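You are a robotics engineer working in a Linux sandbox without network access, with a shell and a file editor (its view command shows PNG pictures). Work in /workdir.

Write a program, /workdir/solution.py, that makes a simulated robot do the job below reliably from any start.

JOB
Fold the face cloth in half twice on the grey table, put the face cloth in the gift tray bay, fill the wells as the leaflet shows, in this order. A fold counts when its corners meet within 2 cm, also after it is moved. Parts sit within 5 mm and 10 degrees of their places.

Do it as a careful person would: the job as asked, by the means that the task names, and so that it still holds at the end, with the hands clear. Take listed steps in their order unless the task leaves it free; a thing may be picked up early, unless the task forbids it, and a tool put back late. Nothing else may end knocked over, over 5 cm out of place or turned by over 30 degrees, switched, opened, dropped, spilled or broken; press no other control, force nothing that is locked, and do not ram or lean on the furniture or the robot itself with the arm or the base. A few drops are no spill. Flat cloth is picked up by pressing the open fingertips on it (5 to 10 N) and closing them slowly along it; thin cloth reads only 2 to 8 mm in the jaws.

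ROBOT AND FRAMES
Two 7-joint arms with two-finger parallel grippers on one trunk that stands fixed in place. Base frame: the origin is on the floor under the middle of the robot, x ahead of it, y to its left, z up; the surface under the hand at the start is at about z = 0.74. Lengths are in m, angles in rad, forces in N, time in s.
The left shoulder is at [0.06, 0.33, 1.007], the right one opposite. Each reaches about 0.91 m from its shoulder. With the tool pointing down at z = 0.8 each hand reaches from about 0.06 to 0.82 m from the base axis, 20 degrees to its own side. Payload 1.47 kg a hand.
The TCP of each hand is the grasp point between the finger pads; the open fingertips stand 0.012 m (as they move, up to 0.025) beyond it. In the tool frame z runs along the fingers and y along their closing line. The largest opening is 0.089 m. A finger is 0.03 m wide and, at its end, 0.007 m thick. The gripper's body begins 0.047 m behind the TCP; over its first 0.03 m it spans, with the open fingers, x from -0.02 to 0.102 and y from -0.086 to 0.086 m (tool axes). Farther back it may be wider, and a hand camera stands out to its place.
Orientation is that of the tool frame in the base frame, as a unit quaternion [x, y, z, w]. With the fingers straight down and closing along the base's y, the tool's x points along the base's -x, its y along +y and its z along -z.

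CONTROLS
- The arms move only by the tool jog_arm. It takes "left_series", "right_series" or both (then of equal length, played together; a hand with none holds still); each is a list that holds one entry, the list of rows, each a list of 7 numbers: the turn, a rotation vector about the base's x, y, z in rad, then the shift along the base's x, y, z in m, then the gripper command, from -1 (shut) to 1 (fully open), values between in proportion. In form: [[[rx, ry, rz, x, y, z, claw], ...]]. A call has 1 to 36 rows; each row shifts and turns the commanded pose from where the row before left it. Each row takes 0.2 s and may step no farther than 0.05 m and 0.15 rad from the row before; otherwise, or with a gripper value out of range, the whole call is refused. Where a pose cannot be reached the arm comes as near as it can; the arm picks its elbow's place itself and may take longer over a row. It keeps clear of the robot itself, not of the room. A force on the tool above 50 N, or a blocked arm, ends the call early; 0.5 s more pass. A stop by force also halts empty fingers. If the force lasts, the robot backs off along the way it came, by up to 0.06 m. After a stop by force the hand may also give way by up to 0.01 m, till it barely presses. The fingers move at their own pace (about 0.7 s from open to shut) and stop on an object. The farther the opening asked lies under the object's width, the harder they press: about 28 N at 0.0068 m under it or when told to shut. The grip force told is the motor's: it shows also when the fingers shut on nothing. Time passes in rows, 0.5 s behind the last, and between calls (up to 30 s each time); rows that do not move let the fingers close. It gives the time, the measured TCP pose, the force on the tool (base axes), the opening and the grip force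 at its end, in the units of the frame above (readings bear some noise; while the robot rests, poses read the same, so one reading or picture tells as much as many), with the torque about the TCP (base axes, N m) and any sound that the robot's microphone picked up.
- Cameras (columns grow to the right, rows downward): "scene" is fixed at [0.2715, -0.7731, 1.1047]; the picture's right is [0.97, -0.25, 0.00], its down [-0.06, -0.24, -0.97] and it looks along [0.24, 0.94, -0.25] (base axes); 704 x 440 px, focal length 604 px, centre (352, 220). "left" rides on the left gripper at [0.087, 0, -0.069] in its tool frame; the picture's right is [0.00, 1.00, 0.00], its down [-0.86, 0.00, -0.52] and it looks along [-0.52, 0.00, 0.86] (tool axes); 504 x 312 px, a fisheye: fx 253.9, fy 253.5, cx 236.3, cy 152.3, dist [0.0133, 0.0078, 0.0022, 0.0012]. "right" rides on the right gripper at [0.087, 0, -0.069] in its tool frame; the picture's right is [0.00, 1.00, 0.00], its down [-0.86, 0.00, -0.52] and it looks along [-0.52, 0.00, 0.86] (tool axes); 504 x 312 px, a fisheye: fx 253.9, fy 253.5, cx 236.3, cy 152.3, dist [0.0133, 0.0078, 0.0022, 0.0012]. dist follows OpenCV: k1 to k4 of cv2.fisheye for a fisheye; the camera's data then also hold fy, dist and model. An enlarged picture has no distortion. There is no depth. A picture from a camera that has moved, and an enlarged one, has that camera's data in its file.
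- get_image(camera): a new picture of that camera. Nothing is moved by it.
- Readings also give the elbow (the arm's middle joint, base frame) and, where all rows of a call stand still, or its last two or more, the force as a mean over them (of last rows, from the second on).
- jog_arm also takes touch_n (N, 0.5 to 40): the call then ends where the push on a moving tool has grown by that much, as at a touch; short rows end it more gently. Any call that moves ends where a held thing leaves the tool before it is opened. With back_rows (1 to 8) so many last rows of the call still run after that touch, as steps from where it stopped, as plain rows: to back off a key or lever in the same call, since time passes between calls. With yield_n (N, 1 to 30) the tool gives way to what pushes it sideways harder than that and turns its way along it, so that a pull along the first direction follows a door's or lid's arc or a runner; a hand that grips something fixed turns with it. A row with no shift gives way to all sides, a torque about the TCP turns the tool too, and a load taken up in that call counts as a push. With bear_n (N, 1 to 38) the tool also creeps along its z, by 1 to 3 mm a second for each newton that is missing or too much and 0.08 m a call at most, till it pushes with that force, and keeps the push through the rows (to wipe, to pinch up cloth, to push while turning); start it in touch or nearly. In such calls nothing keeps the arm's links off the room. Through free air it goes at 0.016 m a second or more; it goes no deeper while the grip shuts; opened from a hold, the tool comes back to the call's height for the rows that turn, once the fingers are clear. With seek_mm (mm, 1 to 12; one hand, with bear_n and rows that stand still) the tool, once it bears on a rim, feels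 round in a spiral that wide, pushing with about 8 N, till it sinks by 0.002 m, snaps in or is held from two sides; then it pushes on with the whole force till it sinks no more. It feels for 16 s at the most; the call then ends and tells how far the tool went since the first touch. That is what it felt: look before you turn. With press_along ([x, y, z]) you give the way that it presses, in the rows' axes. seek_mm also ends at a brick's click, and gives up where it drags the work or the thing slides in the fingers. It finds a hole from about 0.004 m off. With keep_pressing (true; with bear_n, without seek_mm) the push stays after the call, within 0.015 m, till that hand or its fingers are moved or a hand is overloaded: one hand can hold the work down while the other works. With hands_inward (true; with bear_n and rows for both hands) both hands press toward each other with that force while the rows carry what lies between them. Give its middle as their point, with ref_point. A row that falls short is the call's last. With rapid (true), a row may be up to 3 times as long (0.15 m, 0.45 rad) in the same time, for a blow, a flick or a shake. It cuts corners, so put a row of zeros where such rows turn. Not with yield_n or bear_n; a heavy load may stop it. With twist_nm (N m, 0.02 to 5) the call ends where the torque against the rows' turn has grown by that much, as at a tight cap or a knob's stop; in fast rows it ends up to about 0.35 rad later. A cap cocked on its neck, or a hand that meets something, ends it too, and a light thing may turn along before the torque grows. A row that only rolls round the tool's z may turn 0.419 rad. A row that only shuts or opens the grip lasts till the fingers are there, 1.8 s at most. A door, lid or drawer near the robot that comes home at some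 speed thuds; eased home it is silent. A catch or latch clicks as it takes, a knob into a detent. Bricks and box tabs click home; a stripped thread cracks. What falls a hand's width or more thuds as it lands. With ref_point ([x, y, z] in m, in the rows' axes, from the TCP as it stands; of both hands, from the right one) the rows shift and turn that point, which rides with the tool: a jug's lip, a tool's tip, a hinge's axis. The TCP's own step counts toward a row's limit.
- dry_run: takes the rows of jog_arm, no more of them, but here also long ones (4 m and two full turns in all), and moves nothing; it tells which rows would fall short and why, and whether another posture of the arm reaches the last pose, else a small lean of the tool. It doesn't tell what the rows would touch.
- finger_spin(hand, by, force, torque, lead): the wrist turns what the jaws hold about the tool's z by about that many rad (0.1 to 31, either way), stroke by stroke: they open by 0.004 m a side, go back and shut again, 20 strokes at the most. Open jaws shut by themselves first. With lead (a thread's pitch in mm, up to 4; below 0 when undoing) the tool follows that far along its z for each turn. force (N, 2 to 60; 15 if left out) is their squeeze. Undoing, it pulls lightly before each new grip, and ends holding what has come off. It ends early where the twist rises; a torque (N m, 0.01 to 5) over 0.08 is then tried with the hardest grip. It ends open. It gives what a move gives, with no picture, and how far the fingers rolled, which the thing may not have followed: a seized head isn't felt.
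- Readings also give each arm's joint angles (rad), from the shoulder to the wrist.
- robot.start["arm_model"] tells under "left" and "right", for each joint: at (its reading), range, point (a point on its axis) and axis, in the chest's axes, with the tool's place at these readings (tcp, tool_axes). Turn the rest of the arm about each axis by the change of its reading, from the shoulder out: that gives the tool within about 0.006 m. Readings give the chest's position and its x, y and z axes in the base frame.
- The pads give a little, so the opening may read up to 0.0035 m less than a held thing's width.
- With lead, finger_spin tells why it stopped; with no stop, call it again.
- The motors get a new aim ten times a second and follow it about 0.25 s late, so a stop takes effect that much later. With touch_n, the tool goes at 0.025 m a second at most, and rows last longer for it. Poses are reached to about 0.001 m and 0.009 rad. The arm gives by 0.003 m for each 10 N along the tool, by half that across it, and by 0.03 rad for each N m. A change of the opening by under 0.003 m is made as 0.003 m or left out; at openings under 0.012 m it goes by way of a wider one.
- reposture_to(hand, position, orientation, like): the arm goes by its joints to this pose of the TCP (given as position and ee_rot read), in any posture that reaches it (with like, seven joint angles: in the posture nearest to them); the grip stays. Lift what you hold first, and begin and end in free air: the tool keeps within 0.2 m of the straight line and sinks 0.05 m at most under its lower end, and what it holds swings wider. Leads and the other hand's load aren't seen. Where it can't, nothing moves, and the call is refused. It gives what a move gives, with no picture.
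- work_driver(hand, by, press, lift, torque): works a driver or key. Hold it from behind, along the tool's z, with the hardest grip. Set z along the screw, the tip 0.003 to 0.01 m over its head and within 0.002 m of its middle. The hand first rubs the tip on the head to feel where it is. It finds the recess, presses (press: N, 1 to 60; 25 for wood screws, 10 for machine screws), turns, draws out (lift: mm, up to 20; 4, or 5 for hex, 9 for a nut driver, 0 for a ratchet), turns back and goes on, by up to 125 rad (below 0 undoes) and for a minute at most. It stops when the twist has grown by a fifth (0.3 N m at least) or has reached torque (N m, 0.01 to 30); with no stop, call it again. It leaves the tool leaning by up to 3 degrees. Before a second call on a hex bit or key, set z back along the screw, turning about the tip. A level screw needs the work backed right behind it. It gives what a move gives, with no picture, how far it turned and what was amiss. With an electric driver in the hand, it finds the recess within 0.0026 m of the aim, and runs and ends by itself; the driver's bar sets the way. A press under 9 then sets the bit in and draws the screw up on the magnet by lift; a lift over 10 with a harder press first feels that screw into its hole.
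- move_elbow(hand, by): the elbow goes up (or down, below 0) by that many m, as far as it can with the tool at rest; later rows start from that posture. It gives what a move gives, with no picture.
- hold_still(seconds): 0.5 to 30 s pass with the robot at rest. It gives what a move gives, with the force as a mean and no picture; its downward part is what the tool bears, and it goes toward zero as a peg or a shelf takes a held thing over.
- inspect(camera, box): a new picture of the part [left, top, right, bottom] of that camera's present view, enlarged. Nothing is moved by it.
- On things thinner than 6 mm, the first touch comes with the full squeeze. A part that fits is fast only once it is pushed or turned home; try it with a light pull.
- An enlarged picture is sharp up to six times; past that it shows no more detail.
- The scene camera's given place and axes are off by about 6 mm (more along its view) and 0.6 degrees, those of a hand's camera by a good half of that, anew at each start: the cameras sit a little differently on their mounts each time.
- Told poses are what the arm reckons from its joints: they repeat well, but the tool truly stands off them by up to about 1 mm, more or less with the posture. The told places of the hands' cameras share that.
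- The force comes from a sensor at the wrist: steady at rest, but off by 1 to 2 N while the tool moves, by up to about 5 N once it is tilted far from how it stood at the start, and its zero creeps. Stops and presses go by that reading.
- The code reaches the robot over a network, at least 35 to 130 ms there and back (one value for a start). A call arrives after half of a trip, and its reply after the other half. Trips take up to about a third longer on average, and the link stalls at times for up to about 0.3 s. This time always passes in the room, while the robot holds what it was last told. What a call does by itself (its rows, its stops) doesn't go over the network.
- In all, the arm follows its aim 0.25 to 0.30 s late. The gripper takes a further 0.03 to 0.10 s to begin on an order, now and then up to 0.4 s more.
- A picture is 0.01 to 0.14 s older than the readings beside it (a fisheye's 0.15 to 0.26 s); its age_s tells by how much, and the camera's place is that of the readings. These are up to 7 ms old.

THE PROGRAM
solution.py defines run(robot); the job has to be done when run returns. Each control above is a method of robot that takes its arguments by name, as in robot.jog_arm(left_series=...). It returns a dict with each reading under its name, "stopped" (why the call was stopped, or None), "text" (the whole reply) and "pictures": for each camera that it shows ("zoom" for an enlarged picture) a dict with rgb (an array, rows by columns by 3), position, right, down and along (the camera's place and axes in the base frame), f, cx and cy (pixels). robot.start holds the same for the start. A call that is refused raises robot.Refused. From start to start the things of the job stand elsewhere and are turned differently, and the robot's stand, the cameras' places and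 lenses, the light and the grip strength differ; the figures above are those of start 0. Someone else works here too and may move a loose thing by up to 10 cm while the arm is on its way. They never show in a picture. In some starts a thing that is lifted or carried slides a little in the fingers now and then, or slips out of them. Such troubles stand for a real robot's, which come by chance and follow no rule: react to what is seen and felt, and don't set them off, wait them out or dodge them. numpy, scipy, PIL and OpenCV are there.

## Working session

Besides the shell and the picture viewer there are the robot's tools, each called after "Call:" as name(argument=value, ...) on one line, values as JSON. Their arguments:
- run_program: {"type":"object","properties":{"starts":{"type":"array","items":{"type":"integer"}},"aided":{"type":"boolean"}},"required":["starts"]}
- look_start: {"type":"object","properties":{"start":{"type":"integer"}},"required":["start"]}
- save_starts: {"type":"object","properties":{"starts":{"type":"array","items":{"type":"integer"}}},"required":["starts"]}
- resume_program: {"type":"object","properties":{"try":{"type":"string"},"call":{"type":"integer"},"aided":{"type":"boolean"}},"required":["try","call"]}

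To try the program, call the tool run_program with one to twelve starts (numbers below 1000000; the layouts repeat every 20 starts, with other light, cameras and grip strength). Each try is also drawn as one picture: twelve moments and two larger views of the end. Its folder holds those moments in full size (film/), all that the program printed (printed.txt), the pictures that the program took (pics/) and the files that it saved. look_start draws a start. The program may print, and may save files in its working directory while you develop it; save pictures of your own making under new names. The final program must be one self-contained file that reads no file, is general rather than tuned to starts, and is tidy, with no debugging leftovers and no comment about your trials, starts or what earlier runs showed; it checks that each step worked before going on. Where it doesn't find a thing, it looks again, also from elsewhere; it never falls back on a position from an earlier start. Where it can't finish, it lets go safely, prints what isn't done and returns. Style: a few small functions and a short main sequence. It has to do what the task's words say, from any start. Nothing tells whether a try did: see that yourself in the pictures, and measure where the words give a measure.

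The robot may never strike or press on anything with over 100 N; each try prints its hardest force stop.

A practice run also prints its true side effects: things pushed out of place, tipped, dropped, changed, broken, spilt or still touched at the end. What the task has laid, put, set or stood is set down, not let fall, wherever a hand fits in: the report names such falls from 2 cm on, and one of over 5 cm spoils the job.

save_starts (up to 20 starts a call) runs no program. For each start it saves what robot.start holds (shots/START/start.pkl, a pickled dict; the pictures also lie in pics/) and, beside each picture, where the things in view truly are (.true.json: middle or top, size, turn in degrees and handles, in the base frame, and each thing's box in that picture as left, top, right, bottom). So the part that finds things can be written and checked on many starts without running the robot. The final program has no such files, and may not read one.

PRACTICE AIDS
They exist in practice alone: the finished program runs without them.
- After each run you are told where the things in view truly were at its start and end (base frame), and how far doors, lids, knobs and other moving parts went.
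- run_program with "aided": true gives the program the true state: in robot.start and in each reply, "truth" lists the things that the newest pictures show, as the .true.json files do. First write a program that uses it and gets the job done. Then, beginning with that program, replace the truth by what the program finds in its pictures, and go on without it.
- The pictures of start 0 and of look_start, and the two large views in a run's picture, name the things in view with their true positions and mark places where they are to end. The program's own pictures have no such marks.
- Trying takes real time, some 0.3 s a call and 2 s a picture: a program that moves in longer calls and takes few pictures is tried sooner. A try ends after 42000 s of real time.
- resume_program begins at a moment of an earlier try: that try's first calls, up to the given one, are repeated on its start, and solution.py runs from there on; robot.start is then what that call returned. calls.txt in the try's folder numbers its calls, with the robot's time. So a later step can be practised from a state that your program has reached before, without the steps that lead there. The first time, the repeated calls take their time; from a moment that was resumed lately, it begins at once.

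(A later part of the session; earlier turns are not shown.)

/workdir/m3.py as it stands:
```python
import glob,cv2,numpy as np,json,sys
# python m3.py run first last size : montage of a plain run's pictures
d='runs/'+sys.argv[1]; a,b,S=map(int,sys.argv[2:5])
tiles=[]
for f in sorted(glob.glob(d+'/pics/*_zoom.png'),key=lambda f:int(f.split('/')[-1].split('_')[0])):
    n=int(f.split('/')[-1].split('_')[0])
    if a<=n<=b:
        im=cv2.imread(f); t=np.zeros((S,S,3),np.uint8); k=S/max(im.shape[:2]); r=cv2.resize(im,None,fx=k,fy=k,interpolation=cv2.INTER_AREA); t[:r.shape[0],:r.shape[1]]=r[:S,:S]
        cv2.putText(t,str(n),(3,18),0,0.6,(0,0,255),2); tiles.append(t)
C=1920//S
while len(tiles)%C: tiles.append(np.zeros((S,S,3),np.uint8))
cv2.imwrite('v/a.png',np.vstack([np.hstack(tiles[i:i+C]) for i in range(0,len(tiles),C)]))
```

```bash
cd /workdir && cat src/e_parts.py src/e_stray.py
```

```text
# ---------------------------------------------------------------- moving the parts

def finger_points(turn, opening):
    """Points on the fingers, from the middle of their tips."""
    return [[x, side * (opening / 2 + out * (0.007 + 0.45 * up)), -up]
            for x in (-0.015, 0, 0.015) for side in (-1, 1) for out in (0, 1) for up in np.arange(0, 0.07, 0.015)] @ turn.T


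def grip_point(shape, turn):
    """Where the fingertips take a part, from its foot: by its top, clear of the foam, and a soap by their lower corner."""
    slope = turn[2, 0]
    ahead = min(0.03 * slope, 0.009) if shape is SOAP else 0.006 * slope
    return at_height(ahead * unit(turn[:2, 0]), max(shape.height - 0.0135, FOAM - FLOOR + MM + 0.015 * slope))


def load_points(shape, turn):
    """Points on the fingers and on the rim of their part as low as it can slide in them, from the middle of its foot."""
    tips = grip_point(shape, turn)
    return np.r_[tips + finger_points(turn, shape.width), rims(shape.width / 2, 0)[:12] + (tips[2] - shape.height) * UP]


def best_facing(scene, part, lean, opening):
    """The facing that reaches a part and leaves the fingers most room beside the other things; square to a soap's lobes."""
    def merit(facing):
        turn, shape = tool(facing, lean), SHAPES[part.kind]
        room = scene.room(at_height(part.at, TABLE) + grip_point(shape, turn) + finger_points(turn, opening))
        reached = in_reach("right", tips_at(part.at, TABLE + shape.height + 0.01, turn), turn)
        off_lobe = 0 if part.lobe is None else abs((facing - part.lobe + 15) % 30 - 15)
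        return reached + 2 * min(room, 0.004) + min(room, 0.012) - 3e-5 * abs(facing) - 6e-4 * off_lobe
    return max(range(-70, 121, 5), key=merit)


def lobe_heading(picture, at):
    edge = border(picture, at, TABLE + SOAP.height, SOAP.width / 2 - 0.7 * MM)
    return None if edge is None else heading(np.clip(edge - np.median(edge), -0.7 * MM, 0.7 * MM) @ toward(12 * RAYS)) / 12


def sight_part(scene, part, facing):
    """A part as it stands exactly, seen from straight above; None if it is not there."""
    shape = SHAPES[part.kind]
    top = TABLE + shape.height
    picture = scene.arms.look("right", at_height(part.at, top), facing, CLOSE, 0.06)
    xy = grid(part.at, 0.045)
    if shape is SOAP:
        seen = peaks(roundness([picture], xy, top, shape.top), xy, 0.3)
    else:
        seen = [p.at for p in find_parts([picture], xy, 0.3) if p.kind == part.kind]
    for at in seen:
        if dist(at, part.at) < 0.012:
            exact = circle(picture, at, top - 0.012 * (shape is VIAL), shape.width / 2 - 0.7 * MM * (shape is SOAP))
            at = at if exact is None else exact
            return Part(part.kind, at, lobe_heading(picture, at) if shape is SOAP else None)
    return None


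def holds(arms, shape):
    return 0.55 * shape.width < arms.width("right") < shape.width + 0.004


def pick(scene, part, lean):
    """Takes a part with the right hand. Gives the place of its foot in the tool frame, or None."""
    arms, shape = scene.arms, SHAPES[part.kind]
    opening = arms.asked["right"] = shape.width + 0.014
    scene.parts = [p for p in scene.parts if p is not part]
    part = sight_part(scene, part, best_facing(scene, part, lean, opening))
    if part is None:
        return None
    at, turn = part.at, tool(best_facing(scene, part, lean, opening), lean)
    grasp = at_height(at, TABLE) + grip_point(shape, turn) - turn[:, 2] * tip_length(shape.width)
    above = Via(at_height(grasp[:2], TABLE + 0.125), turn)
    arms.travel(right=above)
    arms.move({"right": [Via(grasp + 0.024 * UP), Via()]})
    if not arms.move({"right": [Via(grasp, turn)]}, touch_n=4):
        arms.move({"right": [Via(grasp, turn, 0.0), Via()]})
        if holds(arms, shape):
            tcp, turn = arms.pose("right")
            return (at_height(at, TABLE) - tcp) @ turn * [1, 0, 1]
    arms.move({"right": [Via(opening=opening), above]})
    scene.lost = at
    return None


def foot_at(foot, xy, z, turn):
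    return Via(at_height(xy, z) - turn @ foot, turn)


def foot_place(arms, foot):
    tcp, turn = arms.pose("right")
    return tcp + turn @ foot


def low_route(scene, points, start, end):
    """The lowest way for a load past all else, off the cloth and the brink; `points` are on the load and the fingers, a set for each step."""
    share = np.linspace(0, 1, len(points))[:, None]
    routes = []
    for bend in np.arange(-0.1, 0.11, 0.02):
        for skew in (0.6, 1, 1.7):
            line = start + share * (end - start) + bend * np.sin(np.pi * share ** skew) * toward(heading(end - start) + 90)
            tops = [np.where(beside < 0.008, top, TABLE) for beside, top in scene.obstacles(line[:, None] + points[..., :2])]
            z = maximum_filter1d((np.max(tops, 0) - points[..., 2]).max(1), 3) + 0.003
            risky = (line[1:-1, 0] < scene.edge + 0.05) | (scene.off_cloth(line[1:-1]) < 0.015)
            cost = dist(line[1:], line[:-1]) @ (z[1:] - TABLE + 0.02) + 0.0015 * risky.sum()
            routes.append((cost, np.c_[line, z]))
    return min(routes, key=lambda route: route[0])[1]


def follow(scene, shape, foot, way):
    """Moves the held part along a way. Tells whether it is still held; if not, notes where it was lost."""
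    arms, end = scene.arms, way[-1]
    stopped = arms.move({"right": [*way, Via()]}, step=0.03)
    if not stopped and not arms.arrived("right", end):
        arms.travel(right=Via(end.tcp + 0.08 * UP, end.turn))
        stopped = arms.move({"right": [end, Via()]}, step=0.03)
    if stopped or not holds(arms, shape):
        scene.lost = foot_place(arms, foot)[:2]
        return False
    return True


def turns_to(arms, turn, count):
    return [tool(*angles) for angles in np.linspace(facing_and_lean(arms.pose("right")[1]), facing_and_lean(turn), count)]


def carry(scene, shape, foot, xy, turn):
    """Brings the held part low over xy, where a slip does least harm. Tells whether it is still held."""
    start = foot_place(scene.arms, foot)[:2]
    turns = turns_to(scene.arms, turn, 5 + int(dist(start, xy) / 0.022))
    route = low_route(scene, np.array([load_points(shape, t) for t in turns]), start, xy)
    return follow(scene, shape, foot, [foot_at(foot, place[:2], place[2], t) for place, t in zip([route[0], *route], [turns[0], *turns])])


def let_go(arms, shape):
    tcp, _ = arms.pose("right")
    arms.move({"right": [Via(opening=shape.width + 0.007), Via(), Via(at_height(tcp[:2], TABLE + 0.12))]})


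def free_spot(scene, kind, near, lean, zone=None):
    """A roomy place for a part, out of a zone and not far from `near`; and the facing with which to set it down there."""
    xy = grid((scene.edge + 0.1, scene.tray[1] + 0.17), (0.065, 0.26))[::4, ::4].reshape(-1, 2)
    room = np.min([beside for beside, _ in scene.obstacles(xy)], 0)
    usable = (dist(xy, SHOULDER["right"][:2]) < 0.68 + 0.004 * lean) & (zone is None or zone(xy, SHAPES[kind]) > 0.006)
    spot = xy[(usable + np.minimum(room, 0.045) - 0.03 * dist(xy, near)).argmax()]
    return spot, best_facing(scene, Part(kind, spot), lean, SHAPES[kind].width + 0.007)


def set_down(scene, kind, foot, zone=None):
    """Stands the held part on a free spot of the table. Tells whether it got there."""
    arms, shape = scene.arms, SHAPES[kind]
    lean = facing_and_lean(arms.pose("right")[1])[1]
    xy, facing = free_spot(scene, kind, foot_place(arms, foot)[:2], lean, zone)
    arrived = carry(scene, shape, foot, xy, tool(facing, lean))
    if arrived:
        arms.move({"right": [foot_at(foot, xy, TABLE - 0.006, tool(facing, lean))]}, touch_n=3)
        scene.parts.append(Part(kind, xy))
    let_go(arms, shape)
    return arrived


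def in_way(scene, zone):
    """The parts within a zone. A zone is a function that tells how far out of it a shape stands at some places."""
    return [part for part in scene.parts if zone(part.at, SHAPES[part.kind]) < 0]


def clear_away(scene, zone):
    """Moves the parts out of a zone. Tells whether all went well."""
    for part in sorted(in_way(scene, zone), key=lambda part: part.at[1]):
        foot = pick(scene, part, max(10, least_lean("right", part.at, TABLE + 0.03, outward("right", part.at))))
        if foot is None or not set_down(scene, part.kind, foot, zone):
            return False
    return True


def sight_well(scene, well, facing):
    """Where an empty well lies exactly, after bringing the tray's place up to date; None if it is not seen there."""
    picture = scene.arms.look("right", at_height(on_tray(scene.tray, well.at), FOAM), facing, CLOSE, 0.13)
    tray = find_tray(picture, scene.tray, 0.025, scene.filled)
    if tray is None:
        return None
    scene.tray = tray
    return circle(picture, on_tray(tray, well.at), *well_circle(well, False))


def lower(arms, foot, xy, turn):
    """Lowers the held part over a place on the tray till it rests. Gives the height of its foot."""
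    over = foot_at(foot, xy, FOAM + 0.016, turn)
    arms.move({"right": [Via(at_height(arms.pose("right")[0][:2], over.tcp[2])), over, Via()]}, step=0.02)
    tcp, turn = arms.pose("right")
    over = tcp + at_height(xy - foot_place(arms, foot)[:2], -0.002)
    arms.move({"right": [Via(over, turn), Via(over - (FOAM + 0.016 - FLOOR) * UP)]}, touch_n=3)
    if foot_place(arms, foot)[2] > FLOOR + 0.004:
        arms.move({"right": [Via()] * 4}, bear_n=5, press_along=[0, 0, -1])
    return foot_place(arms, foot)[2]


def insert(arms, shape, foot, xy, turn):
    """Tries the held part on a well's middle and round it, till it sinks below where it meets the rim. Tells whether it is in."""
    rim = FOAM
    for shift in (0, *0.003 * toward(np.array([0, 180, 60, 240, 120, 300])), 0):
        height = lower(arms, foot, xy + shift, turn)
        rim = max(rim, height)
        if height < rim - 0.007 or not holds(arms, shape):
            return holds(arms, shape)
    return False


def press_home(scene, well):
    """Presses on the part in a well with the shut fingertips. Tells whether its top is at the height of a seated one."""
    arms, xy, top = scene.arms, on_tray(scene.tray, well.at), FLOOR - TABLE + well.shape.height
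    turn = reaching("right", xy, 0.1, scene.facing())
    above, seated = (fingers_at(xy, height, turn, 0.0) for height in (0.1, top))
    arms.travel(right=above)
    arms.move({"right": [Via(seated.tcp + 0.016 * UP), Via()]})
    arms.move({"right": [Via(seated.tcp - 0.008 * UP, turn)]}, touch_n=3)
    if arms.pose("right")[0][2] > seated.tcp[2] + 0.003:
        arms.move({"right": [Via()] * 4}, bear_n=8, press_along=[0, 0, -1])
    excess = arms.pose("right")[0][2] - seated.tcp[2]
    arms.move({"right": [above]})
    arms.asked["right"] = well.shape.width + 0.014
    return -0.005 < excess < 0.003


def fill(scene, well):
    """One attempt to bring a part into its well. Tells whether it is in."""
    arms, facing = scene.arms, scene.facing()
    parts = [p for p in scene.parts if p.kind == well.kind]
    xy = sight_well(scene, well, facing) if parts else None
    if xy is None:
        return False
    part = min(parts, key=lambda p: dist(p.at, xy))
    lean = max(least_lean("right", xy, FLOOR + 0.03, facing),
               least_lean("right", part.at, TABLE + 0.03, outward("right", part.at)))
    foot = pick(scene, part, lean)
    if foot is None:
        return False
    scene.lost = xy
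    arrived = carry(scene, well.shape, foot, xy, tool(facing, lean))
    inside = arrived and insert(arms, well.shape, foot, xy, tool(facing, lean))
    if arrived and not inside and holds(arms, well.shape):
        set_down(scene, well.kind, foot)
    else:
        let_go(arms, well.shape)
    if inside and press_home(scene, well):
        scene.filled.append(well)
    return well in scene.filled


# ---------------------------------------------------------------- seeing a part that fell

Stray = namedtuple("Stray", "kind middle axis")  # the axis runs from the foot to the top


def kind_map(picture, kind, known):
    """Per pixel: the colour's logarithm, and whether it is that of such a part's body and of its cap; nan on known parts."""
    hue, saturation, brightness = cv2.split(cv2.cvtColor(np.nan_to_num(picture["rgb"]), cv2.COLOR_RGB2HSV))
    table = np.percentile(brightness[saturation < 0.2], 65)
    body = cap = (saturation < 0.2) & (brightness > min(1.2 * table, (table + 255) / 2))
    if kind == "vial":
        body, cap = 0.7 * body + (is_brown(hue, saturation, brightness) & (saturation > 0.6)), brightness < 0.55 * table
    elif kind != "balm":
        body = cap = is_soap(kind, hue, saturation)
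    layers = np.dstack([np.log(picture["rgb"] + 10), body, cap]).astype(np.float32)
    layers[np.isnan(picture["rgb"][..., 0])] = np.nan
    bodies = [at_height(at, (TABLE + top) / 2) + rims(radius + 2 * MM, top - TABLE) for at, radius, top in known]
    return without(dict(picture, rgb=layers), bodies)


def read(picture, points):
    """What a picture holds at points in space; nan outside it."""
    uv, (rows, columns) = np.rint(pixels(picture, points)).astype(int), picture["rgb"].shape[:2]
    inside = (uv >= 0).all(-1) & (uv < [columns, rows]).all(-1)
    return np.where(inside[..., None], picture["rgb"][uv[..., 1] % rows, uv[..., 0] % columns], np.nan)


def likeness(maps, shape, middles, axes, slack):
    """For many poses of a part, how well (up to 1) its outline and colours agree with the pictures."""
    levels = np.r_[np.tile(np.linspace(0.05, 0.95, 8), 2), np.zeros(5), np.ones(5)][:, None]
    arc = np.radians([30, 60, 90, 120, 150])
    around = np.r_[np.zeros(8), np.full(8, np.pi), -arc, arc][:, None]
    radii, scores = np.where(levels < 0.76, shape.width / 2, shape.top), []
    for picture in maps:
        sight = middles - picture["position"]
        side = unit(np.cross(axes, sight))
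        outer = np.cross(side, axes) * -np.sign((axes * sight).sum(-1, keepdims=True))
        spokes = np.cos(around) * side[:, None] + np.sin(around) * outer[:, None]
        core, inner, beyond = (read(picture, middles[:, None] + (levels - 0.5) * (shape.height + 2 * grown) * axes[:, None]
                                    + (radii + grown) * spokes) for grown in (-6 * MM, -slack, slack))
        colour = np.where(levels[:, 0] < 0.76, core[..., 3], core[..., 4]) * (1 - 0.7 * beyond[..., 3])
        edge = dist(inner[..., :3], beyond[..., :3])
        scores.append(np.nan_to_num(colour * (edge + 0.05) / (edge + 0.3), nan=0.2).mean(1))
    return np.mean(scores, 0)


def half_height(shape, axes):
    """How far a part reaches below its middle."""
    return abs(axes[..., 2]) * shape.height / 2 + dist(axes[..., :2], 0) * shape.width / 2


def fit_stray(pictures, kind, xy, known):
    """The pose of a part that lies anyhow at one of some places, off the `known` parts; and how well it fits."""
    shape, maps, chance = SHAPES[kind], [kind_map(picture, kind, known) for picture in pictures], np.random.default_rng(0)
    middles = np.vstack([at_height(xy, TABLE + z) for z in np.arange(0.009, 0.07, 0.005)])
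    shown = np.array([read(picture, middles)[:, 3] for picture in maps])
    middles = middles[((shown > 0).sum(0) >= 2) & ~(shown == 0).any(0)]
    if not len(middles):
        return None, 0
    middles, axes = chance.choice(middles, 3000), chance.normal(size=(3000, 3))
    for spread in np.geomspace(0.5, 0.02, 14):
        axes = unit(axes)
        middles[:, 2] = np.maximum(middles[:, 2], TABLE + half_height(shape, axes))
        scores = likeness(maps, shape, middles, axes, (1 + 5 * spread) * MM)
        best = np.argsort(-scores)[:100]
        stray = Stray(kind, middles[best[0]], axes[best[0]])
        middles, axes = (np.tile(kept[best], (12, 1)) + np.r_[np.zeros((100, 3)), chance.normal(0, size * spread, (1100, 3))]
                         for kept, size in ((middles, 0.014), (axes, 0.8)))
        axes[-200:] *= -1
    return stray, scores.max()


def sight_stray(scene, kind, spot):
    """A part near a spot that is not among the known ones, and how well it shows. It may stand on the foam or the cloth."""
    pictures, shape, known = scene.all_round(spot), SHAPES[kind], scene.standing()
    for ground in [TABLE + 0.022] if shape is SOAP else [TABLE, FOAM]:
        for part in find_parts(pictures, grid(spot, 0.11), ground=ground):
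            new = all(dist(part.at, at) > 0.012 for at, _, _ in known)
            if part.kind == kind and new and (shape is not SOAP or scene.off_cloth(part.at) < 0.01):
                return Stray(kind, at_height(part.at, ground + shape.height / 2), UP), 1
    xy = grid(spot, 0.1)[::3, ::3].reshape(-1, 2)
    return fit_stray(pictures, kind, xy[xy[:, 0] < scene.tray[0] + 0.125], known)


def find_stray(scene, kind, near):
    """Looks for a part that is astray round a place, then further and further from it. None if there is none in reach."""
    scene.arms.asked["right"] = OPEN
    spots = [np.array([x, scene.tray[1] + y]) for x in scene.edge + np.array([0.08, 0.22, 0.36]) for y in np.arange(-0.16, 0.5, 0.16)]
    for spot in filter(in_range, [near, *sorted(spots, key=lambda spot: dist(spot, near))]):
        stray, score = sight_stray(scene, kind, spot)
        if score > 0.35 and dist(stray.middle[:2], spot) > 0.06 and in_range(stray.middle):
            stray, score = sight_stray(scene, kind, stray.middle[:2])
        if score > (0.53 if SHAPES[kind] is SOAP else 0.45) and in_range(stray.middle):
            return stray
    return None


def shows_boss(picture, xy):
    """Whether the soap at a place shows the raised middle of its top side."""
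    return roundness([picture], grid(xy, 0.03), TABLE + SOAP.height, 0.0075)[26:35, 26:35].max() > 0.25


def cap_side(picture, middle, axis):
    """1 if a lying balm's cap lies toward `axis`, else -1: the cap's edge shows as a thin dark line."""
    strip = grid((0, 0), (0.024, 0.005))
    light = colours(picture, middle[:2] + strip[..., :1] * axis[:2] + strip[..., 1:] * toward(heading(axis) + 90), TABLE + BALM.width)
    line = np.median(cv2.morphologyEx(light.mean(2), cv2.MORPH_BLACKHAT, np.ones((5, 1))), 1)
    return 1 if line[-12:-3].max() > line[3:12].max() else -1


def settled(scene, stray):
    """The exact pose of a part that stands or lies on the bare table; None if it leans or rests on something."""
    shape = SHAPES[stray.kind]
    axis = UP * np.sign(stray.axis[2]) if abs(stray.axis[2]) > 0.7 else unit(stray.axis * [1, 1, 0])
    middle = at_height(stray.middle[:2], TABLE + half_height(shape, axis))
    if off_tray(scene.tray, middle[:2]) < shape.width / 2 or axis @ stray.axis < 0.85 or stray.middle[2] > middle[2] + 0.01:
        return None
    picture = scene.arms.look("right", middle + half_height(shape, axis) * UP, 20, 0.17, 0.05)
    if shape is SOAP and axis[2]:
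        if circle(picture, middle[:2], TABLE + shape.height, shape.width / 2 - 0.7 * MM) is None:
            return None
        axis = UP if shows_boss(picture, middle[:2]) else -UP
    elif shape is BALM:
        axis = UP if axis[2] else axis * cap_side(picture, middle, axis)
    return Stray(stray.kind, middle, axis)


# ---------------------------------------------------------------- putting a fallen part right

TURNING_LEANS = np.linspace(-30, 60, 7)


def turning_points(facing):
    """The low points that hand, camera and part sweep in tipping the part over, from its place on the table."""
    body = [[x, y, -back] for x in np.arange(-0.03, 0.12, 0.028) for y in np.arange(-0.07, 0.08, 0.02)
            for back in np.arange(0.07, 0.18, 0.025) if x < 0.04 or abs(y) < 0.04]
    turns = [tool(facing, lean) for lean in TURNING_LEANS]
    part = [rims(0.012, length, tool(facing)[:, 0]) for length in (0, 0.04, 0.08)]
    points = np.vstack([np.r_[finger_points(turn, 0.055), body @ turn.T] for turn in turns] + part)
    return points[points[:, 2] < 0.07] + 0.012 * UP


def turning_reach(xy, facing):
    turns = [tool(facing, lean) for lean in TURNING_LEANS[[0, -1]]]
    return all(in_reach("right", tips_at(xy, TABLE, turn), turn, 0.02) for turn in turns)


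def turning_facing(scene, stray):
    """A facing with which a part can be tipped over where it lies, or None."""
    xy = stray.middle[:2]
    facings = (90, 75, 105) if stray.axis[2] else [heading(stray.axis) % 180]
    return next((facing for facing in facings if abs(facing - 90) < 40 and xy[0] > scene.edge + 0.04 and turning_reach(xy, facing)
                 and scene.room(at_height(xy, TABLE) + turning_points(facing)) > 0.004), None)


def turning_place(scene):
    """The place for tipping a part over with the fewest others in the way, and the zone that has to be clear for it."""
    points = turning_points(90)
    swept = {shape.height: KDTree(points[points[:, 2] < shape.height + 0.01, :2]) for shape in SHAPES.values()}

    def zone(place):
        return lambda xy, shape: swept[shape.height].query(xy - place)[0] - shape.width / 2 - 0.012

    places = grid((scene.edge + 0.085, scene.tray[1] + 0.05), (0.025, 0.12))[::12, ::12].reshape(-1, 2)
    place = min(places, key=lambda at: len(in_way(scene, zone(at))) + 9 * (not turning_reach(at, 90)) - at[0])
    return place, zone(place)


def reach_down(arms, shape, tips, turn):
    """Brings the open fingers round a part with their tips at a point, or as low as they get."""
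    opening, grasp = shape.width + 0.018, tips - turn[:, 2] * tip_length(shape.width)
    arms.travel(right=Via(at_height(grasp[:2], TABLE + 0.14), turn, opening))
    arms.move({"right": [Via(at_height(grasp[:2], max(grasp[2] + 0.04, TABLE + 0.1)), turn), Via()]})
    if arms.move({"right": [Via(grasp, turn)]}, touch_n=3):
        arms.move({"right": [Via(arms.pose("right")[0] + (MM + tip_length(shape.width) - tip_length(opening)) * UP)]})


def grip(arms, shape, middle):
    """Closes the fingers on a part. Gives its middle in the tool frame, or None."""
    arms.move({"right": [Via(opening=0.0), Via()]})
    tcp, turn = arms.pose("right")
    return (middle - tcp) @ turn * [1, 0, 1] if holds(arms, shape) else None


def best_hold(scene, stray, chance):
    """The place of the fingertips and the turn that take a part across its axis with much room; not always the same."""
    shape, upright = SHAPES[stray.kind], abs(stray.axis[2]) > 0.75
    depth = 0.003 if shape is SOAP else 0.0 if upright else shape.width / 2 + 0.003

    def hold(facing, shift):
        turn = tool(facing, min(least_lean("right", stray.middle[:2], TABLE + 0.03, facing), 30))
        turn = within_reach("right", Via(tips_at(stray.middle[:2], TABLE + 0.02, turn), turn), stray.middle).turn
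        tips = stray.middle + shift * stray.axis + 0.015 * turn[2, 0] * at_height(toward(facing), 1)
        room = scene.room(tips + finger_points(turn, shape.width + 0.018))
        merit = min(room, 0.006) - 0.1 * abs(shift) - 0.02 * turn[2, 2] - 2e-5 * abs(facing - 40) + 0.002 * chance.random()
        return merit, tips - depth * UP, turn

    facings = range(-70, 121, 10) if upright else [f for f in heading(stray.axis) + np.arange(-360, 361, 180) if -70 < f < 130]
    shifts = (0,) if upright or shape is SOAP else (-0.02, -0.01, 0, 0.01 * (shape is BALM))
    return max((hold(facing, shift) for facing in facings for shift in shifts), key=lambda way: way[0])[1:]


def move_aside(scene, stray, chance, place=None):
    """Takes a part as it lies and lays it on the turning place, or else on a free spot. Gives where it is let go."""
    arms, shape = scene.arms, SHAPES[stray.kind]
    tips, turn = best_hold(scene, stray, chance)
    facing, lean = facing_and_lean(turn)
    if shape is not SOAP:
        slope = np.degrees(np.arctan2(stray.axis[2], stray.axis[:2] @ toward(facing)))
        lean = np.clip(lean - ((slope + 45) % 90 - 45), -20, 50)
    xy, facing = free_spot(scene, stray.kind, stray.middle[:2], lean) if place is None else (place, 90)
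    reach_down(arms, shape, tips, turn)
    middle = grip(arms, shape, stray.middle)
    if middle is not None:
        turns = turns_to(arms, tool(facing, lean), 8 + int(dist(xy, stray.middle[:2]) / 0.022))
        load = np.r_[finger_points(turn, shape.width) + tips - stray.middle, rims(shape.width / 2, shape.height, stray.axis)] @ turn
        route = low_route(scene, np.array([load @ t.T for t in turns]), stray.middle[:2], xy)
        way = [foot_at(middle, at[:2], at[2] + 0.012, t) for at, t in zip(route, turns)]
        if follow(scene, shape, middle, [Via(arms.pose("right")[0] + 0.02 * UP)] + way):
            arms.move({"right": [foot_at(middle, xy, TABLE, turns[-1])]}, touch_n=3)
    let_go(arms, shape)
    return stray.middle[:2] if middle is None else foot_place(arms, middle)[:2]


def tip_over(scene, stray, facing):
    """Stands a part up by quarter turns about the closing line. Between two of them it rests within the loose fingers."""
    arms, shape, xy = scene.arms, SHAPES[stray.kind], stray.middle[:2]
    way = 1 if stray.axis[2] or stray.axis[:2] @ toward(facing) > 0 else -1
    turns, ahead = [tool(facing, lean) for lean in TURNING_LEANS[::way]], way * at_height(toward(facing), 0)
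    heights = [half_height(shape, axis) for axis in ((-UP, ahead, UP) if stray.axis[2] else (ahead, UP))]
    for stroke, (before, after) in enumerate(zip(heights, heights[1:])):
        below, behind = np.minimum(np.array([before, after]) - 0.002 - 0.015 * abs(np.array(turns)[[0, -1], 2, 0]), 0.01)
        tips = at_height(xy, TABLE + before - below) - behind * ahead
        if stroke == 0:
            reach_down(arms, shape, tips, turns[0])
        else:
            back = [Via(tips_at(tips[:2], TABLE + 0.003, turn, shape.width), turn) for turn in turns[::-1]]
            arms.move({"right": [Via(opening=shape.width + 0.008), Via(), *back, Via()]})
        middle = grip(arms, shape, at_height(xy, TABLE + before))
        if middle is None:
            break
        arc = [foot_at(middle, xy, TABLE + 0.007 + before * np.cos(angle) + after * np.sin(angle), turn)
               for angle, turn in zip(np.linspace(0, np.pi / 2, len(turns)), turns)]
        if not follow(scene, shape, middle, arc):
            break
        arms.move({"right": [Via(arc[-1].tcp - 0.012 * UP, arc[-1].turn)]}, touch_n=2)
    let_go(arms, shape)


def stand_up(scene, kind, near):
    """Finds a part that is astray and takes the step that is due, till it stands upright on the table."""
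    chance = np.random.default_rng(int(scene.arms.now["time"]))
    for _ in range(8):
        stray = find_stray(scene, kind, near)
        if stray is None:
            return
        near, level = stray.middle[:2], settled(scene, stray)
        facing, (place, zone) = level and turning_facing(scene, level), turning_place(scene)
        if level and level.axis[2] > 0:
            return scene.parts.append(Part(kind, level.middle[:2]))
        if facing:
            tip_over(scene, level, facing)
        elif not level and abs(stray.axis[2]) > 0.75:
            near = move_aside(scene, stray, chance)
        elif not in_way(scene, zone):
            near = move_aside(scene, level or stray, chance, place)
        else:
            scene.fallen = [stray]
            cleared, scene.fallen = clear_away(scene, zone), []
            if not cleared:
                return


def tidy_up(scene):
    """Looks at everything afresh, and at soaps in new places closely. Parts astray are found and stood on the table."""
    known = scene.parts
    scene.note_tray()
    scene.note_wells()
    scene.note_parts(scene.overview())
    for part in scene.parts:
        if SHAPES[part.kind] is SOAP and all(part.kind != old.kind or dist(part.at, old.at) > 0.012 for old in known):
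            level = settled(scene, Stray(part.kind, at_height(part.at, TABLE), UP))
            if level is None or level.axis[2] < 0:
                scene.parts, scene.lost = [p for p in scene.parts if p is not part], part.at
    for kind in scene.missing():
        unseen = [old.at for old in known if old.kind == kind and all(dist(old.at, p.at) > 0.012 for p in scene.parts)]
        stand_up(scene, kind, [*unseen, scene.lost][0])
```

```bash
cd /workdir && awk 'NR>=262 && NR<=470 {printf "%s:%s:%s  ", $1,$2,substr($4,1,4)}' runs/043_start250/calls.txt; echo; ls runs/043_start250/pics | grep png | sed 's/.png//' | tr '\n' ' ' | cut -c1-3000; cat plain.py
```

```text
262:403.3:jog_  263:405.1:jog_  264:406.3:jog_  265:407.3:jog_  266:409.1:jog_  267:410.1:jog_  268:411.3:jog_  269:412.4:hold  270:412.5:insp  271:414.6:jog_  272:415.7:hold  273:415.8:insp  274:417.1:jog_  275:418.1:jog_  276:419.7:jog_  277:420.7:jog_  278:425.8:jog_  279:427.0:jog_  280:429.3:jog_  281:430.8:jog_  282:432.0:jog_  283:433.0:jog_  284:434.7:jog_  285:435.5:jog_  286:436.8:jog_  287:437.9:hold  288:438.0:insp  289:439.7:jog_  290:440.8:hold  291:440.9:insp  292:442.3:jog_  293:443.4:jog_  294:445.0:jog_  295:446.0:jog_  296:448.5:jog_  297:449.9:jog_  298:451.5:jog_  299:452.6:hold  300:452.7:insp  301:454.5:jog_  302:455.6:hold  303:455.7:insp  304:457.2:jog_  305:458.3:hold  306:458.4:insp  307:460.5:jog_  308:461.6:hold  309:461.7:insp  310:464.3:jog_  311:465.4:hold  312:465.5:insp  313:468.4:jog_  314:469.5:hold  315:469.6:insp  316:471.6:jog_  317:472.7:hold  318:472.8:insp  319:475.2:jog_  320:476.3:hold  321:476.4:insp  322:477.7:jog_  323:478.8:hold  324:478.9:insp  325:480.2:jog_  326:481.3:hold  327:481.4:insp  328:483.9:jog_  329:484.9:hold  330:485.0:insp  331:486.3:jog_  332:487.4:hold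  333:487.5:insp  334:488.8:jog_  335:489.9:hold  336:489.9:insp  337:492.5:jog_  338:493.6:hold  339:493.6:insp  340:495.7:jog_  341:496.8:jog_  342:500.8:jog_  343:501.7:jog_  344:502.9:jog_  345:507.0:jog_  346:508.7:jog_  347:510.6:jog_  348:511.8:jog_  349:512.9:hold  350:513.0:insp  351:514.2:jog_  352:515.4:hold  353:515.5:insp  354:516.8:jog_  355:517.9:hold  356:518.0:insp  357:520.6:jog_  358:521.7:hold  359:521.8:insp  360:523.8:jog_  361:524.9:jog_  362:528.2:jog_  363:529.9:jog_  364:533.3:jog_  365:534.6:jog_  366:536.2:jog_  367:537.9:jog_  368:539.0:hold  369:539.2:insp  370:540.6:jog_  371:541.7:hold  372:541.7:insp  373:543.0:jog_  374:544.1:hold  375:544.2:insp  376:546.0:jog_  377:547.1:hold  378:547.2:insp  379:549.7:jog_  380:550.8:hold  381:550.9:insp  382:552.9:jog_  383:554.9:jog_  384:562.0:repo  385:563.2:jog_  386:564.3:hold  387:564.4:insp  388:566.5:jog_  389:568.3:jog_  390:569.9:jog_  391:570.9:jog_  392:575.4:jog_  393:576.6:jog_  394:578.8:jog_  395:580.4:jog_  396:581.6:jog_  397:582.9:jog_  398:586.7:repo  399:588.0:jog_  400:589.0:jog_  401:590.8:jog_  402:591.6:jog_  403:592.9:jog_  404:594.0:hold  405:594.1:insp  406:595.8:jog_  407:596.9:hold  408:597.0:insp  409:599.1:jog_  410:600.1:jog_  411:601.8:jog_  412:602.8:jog_  413:605.2:jog_  414:606.9:jog_  415:607.9:hold  416:608.0:insp  417:609.9:jog_  418:611.0:hold  419:611.1:insp  420:614.0:jog_  421:615.1:hold  422:615.2:insp  423:618.4:jog_  424:619.6:hold  425:619.9:insp  426:621.9:jog_  427:623.0:hold  428:623.0:insp  429:625.9:jog_  430:627.0:hold  431:627.1:insp  432:629.2:jog_  433:630.2:hold  434:630.3:insp  435:632.2:jog_  436:633.3:hold  437:633.4:insp  438:634.7:jog_  439:635.8:hold  440:635.9:insp  441:637.2:jog_  442:638.3:hold  443:638.4:insp  444:640.9:jog_  445:642.0:hold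  446:642.1:insp  447:643.4:jog_  448:645.2:jog_  449:649.2:jog_  450:650.1:jog_  451:651.5:jog_  452:655.2:jog_  453:656.9:jog_  454:658.7:jog_  455:659.9:jog_  456:661.0:hold  457:661.1:insp  458:662.4:jog_  459:663.4:hold  460:663.5:insp  461:664.8:jog_  462:666.0:hold  463:666.0:insp  464:668.7:jog_  465:669.8:hold  466:669.9:insp  467:671.9:jog_  468:673.0:jog_  469:676.3:jog_  470:677.8:jog_  
000_left 000_right 000_scene 005_zoom 008_zoom 012_zoom 015_zoom 019_zoom 026_zoom 030_zoom 035_zoom 038_zoom 042_zoom 045_zoom 050_zoom 056_zoom 068_zoom 083_zoom 094_zoom 099_zoom 105_zoom 116_zoom 118_zoom 125_zoom 133_zoom 139_zoom 145_zoom 154_zoom 157_zoom 169_zoom 174_zoom 177_zoom 193_zoom 197_zoom 213_zoom 217_zoom 233_zoom 236_zoom 252_zoom 256_zoom 272_zoom 275_zoom 291_zoom 294_zoom 310_zoom 313_zoom 329_zoom 332_zoom 342_zoom 345_zoom 348_zoom 351_zoom 354_zoom 357_zoom 361_zoom 364_zoom 367_zoom 370_zoom 373_zoom 376_zoom 379_zoom 382_zoom 394_zoom 397_zoom 400_zoom 403_zoom 414_zoom 417_zoom 420_zoom 423_zoom 426_zoom 433_zoom 452_zoom 455_zoom 463_zoom 466_zoom 469_zoom 472_zoom 475_zoom 479_zoom 482_zoom 485_zoom 488_zoom 491_zoom 494_zoom 506_zoom 509_zoom 512_zoom 515_zoom 525_zoom 528_zoom 531_zoom 535_zoom 538_zoom 541_zoom 556_zoom 559_zoom 575_zoom 578_zoom 581_zoom 
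import json,cv2,numpy as np,glob, prog as P
def pic(run,n,hand='right'):
    d='runs/'+run+'/pics/'
    j=json.load(open(d+'%03d_zoom.json'%n)); rgb=cv2.imread(d+'%03d_zoom.png'%n)[...,::-1]
    cast=P.colour_cast(cv2.imread(d+'000_%s.png'%hand)[...,::-1])
    j['position']=np.array(j['position']); j['axes']=P.camera_axes(j); j['hand']=hand; j['body']=j['axes']
    j['rgb']=P.without_cast(rgb,cast); return j
def numbers(run): return sorted(int(f.split('/')[-1].split('_')[0]) for f in glob.glob('runs/'+run+'/pics/*_zoom.json'))
```

```bash
cd /workdir && python m3.py 043_start250 329 560 240
```

```text
(no output)
```

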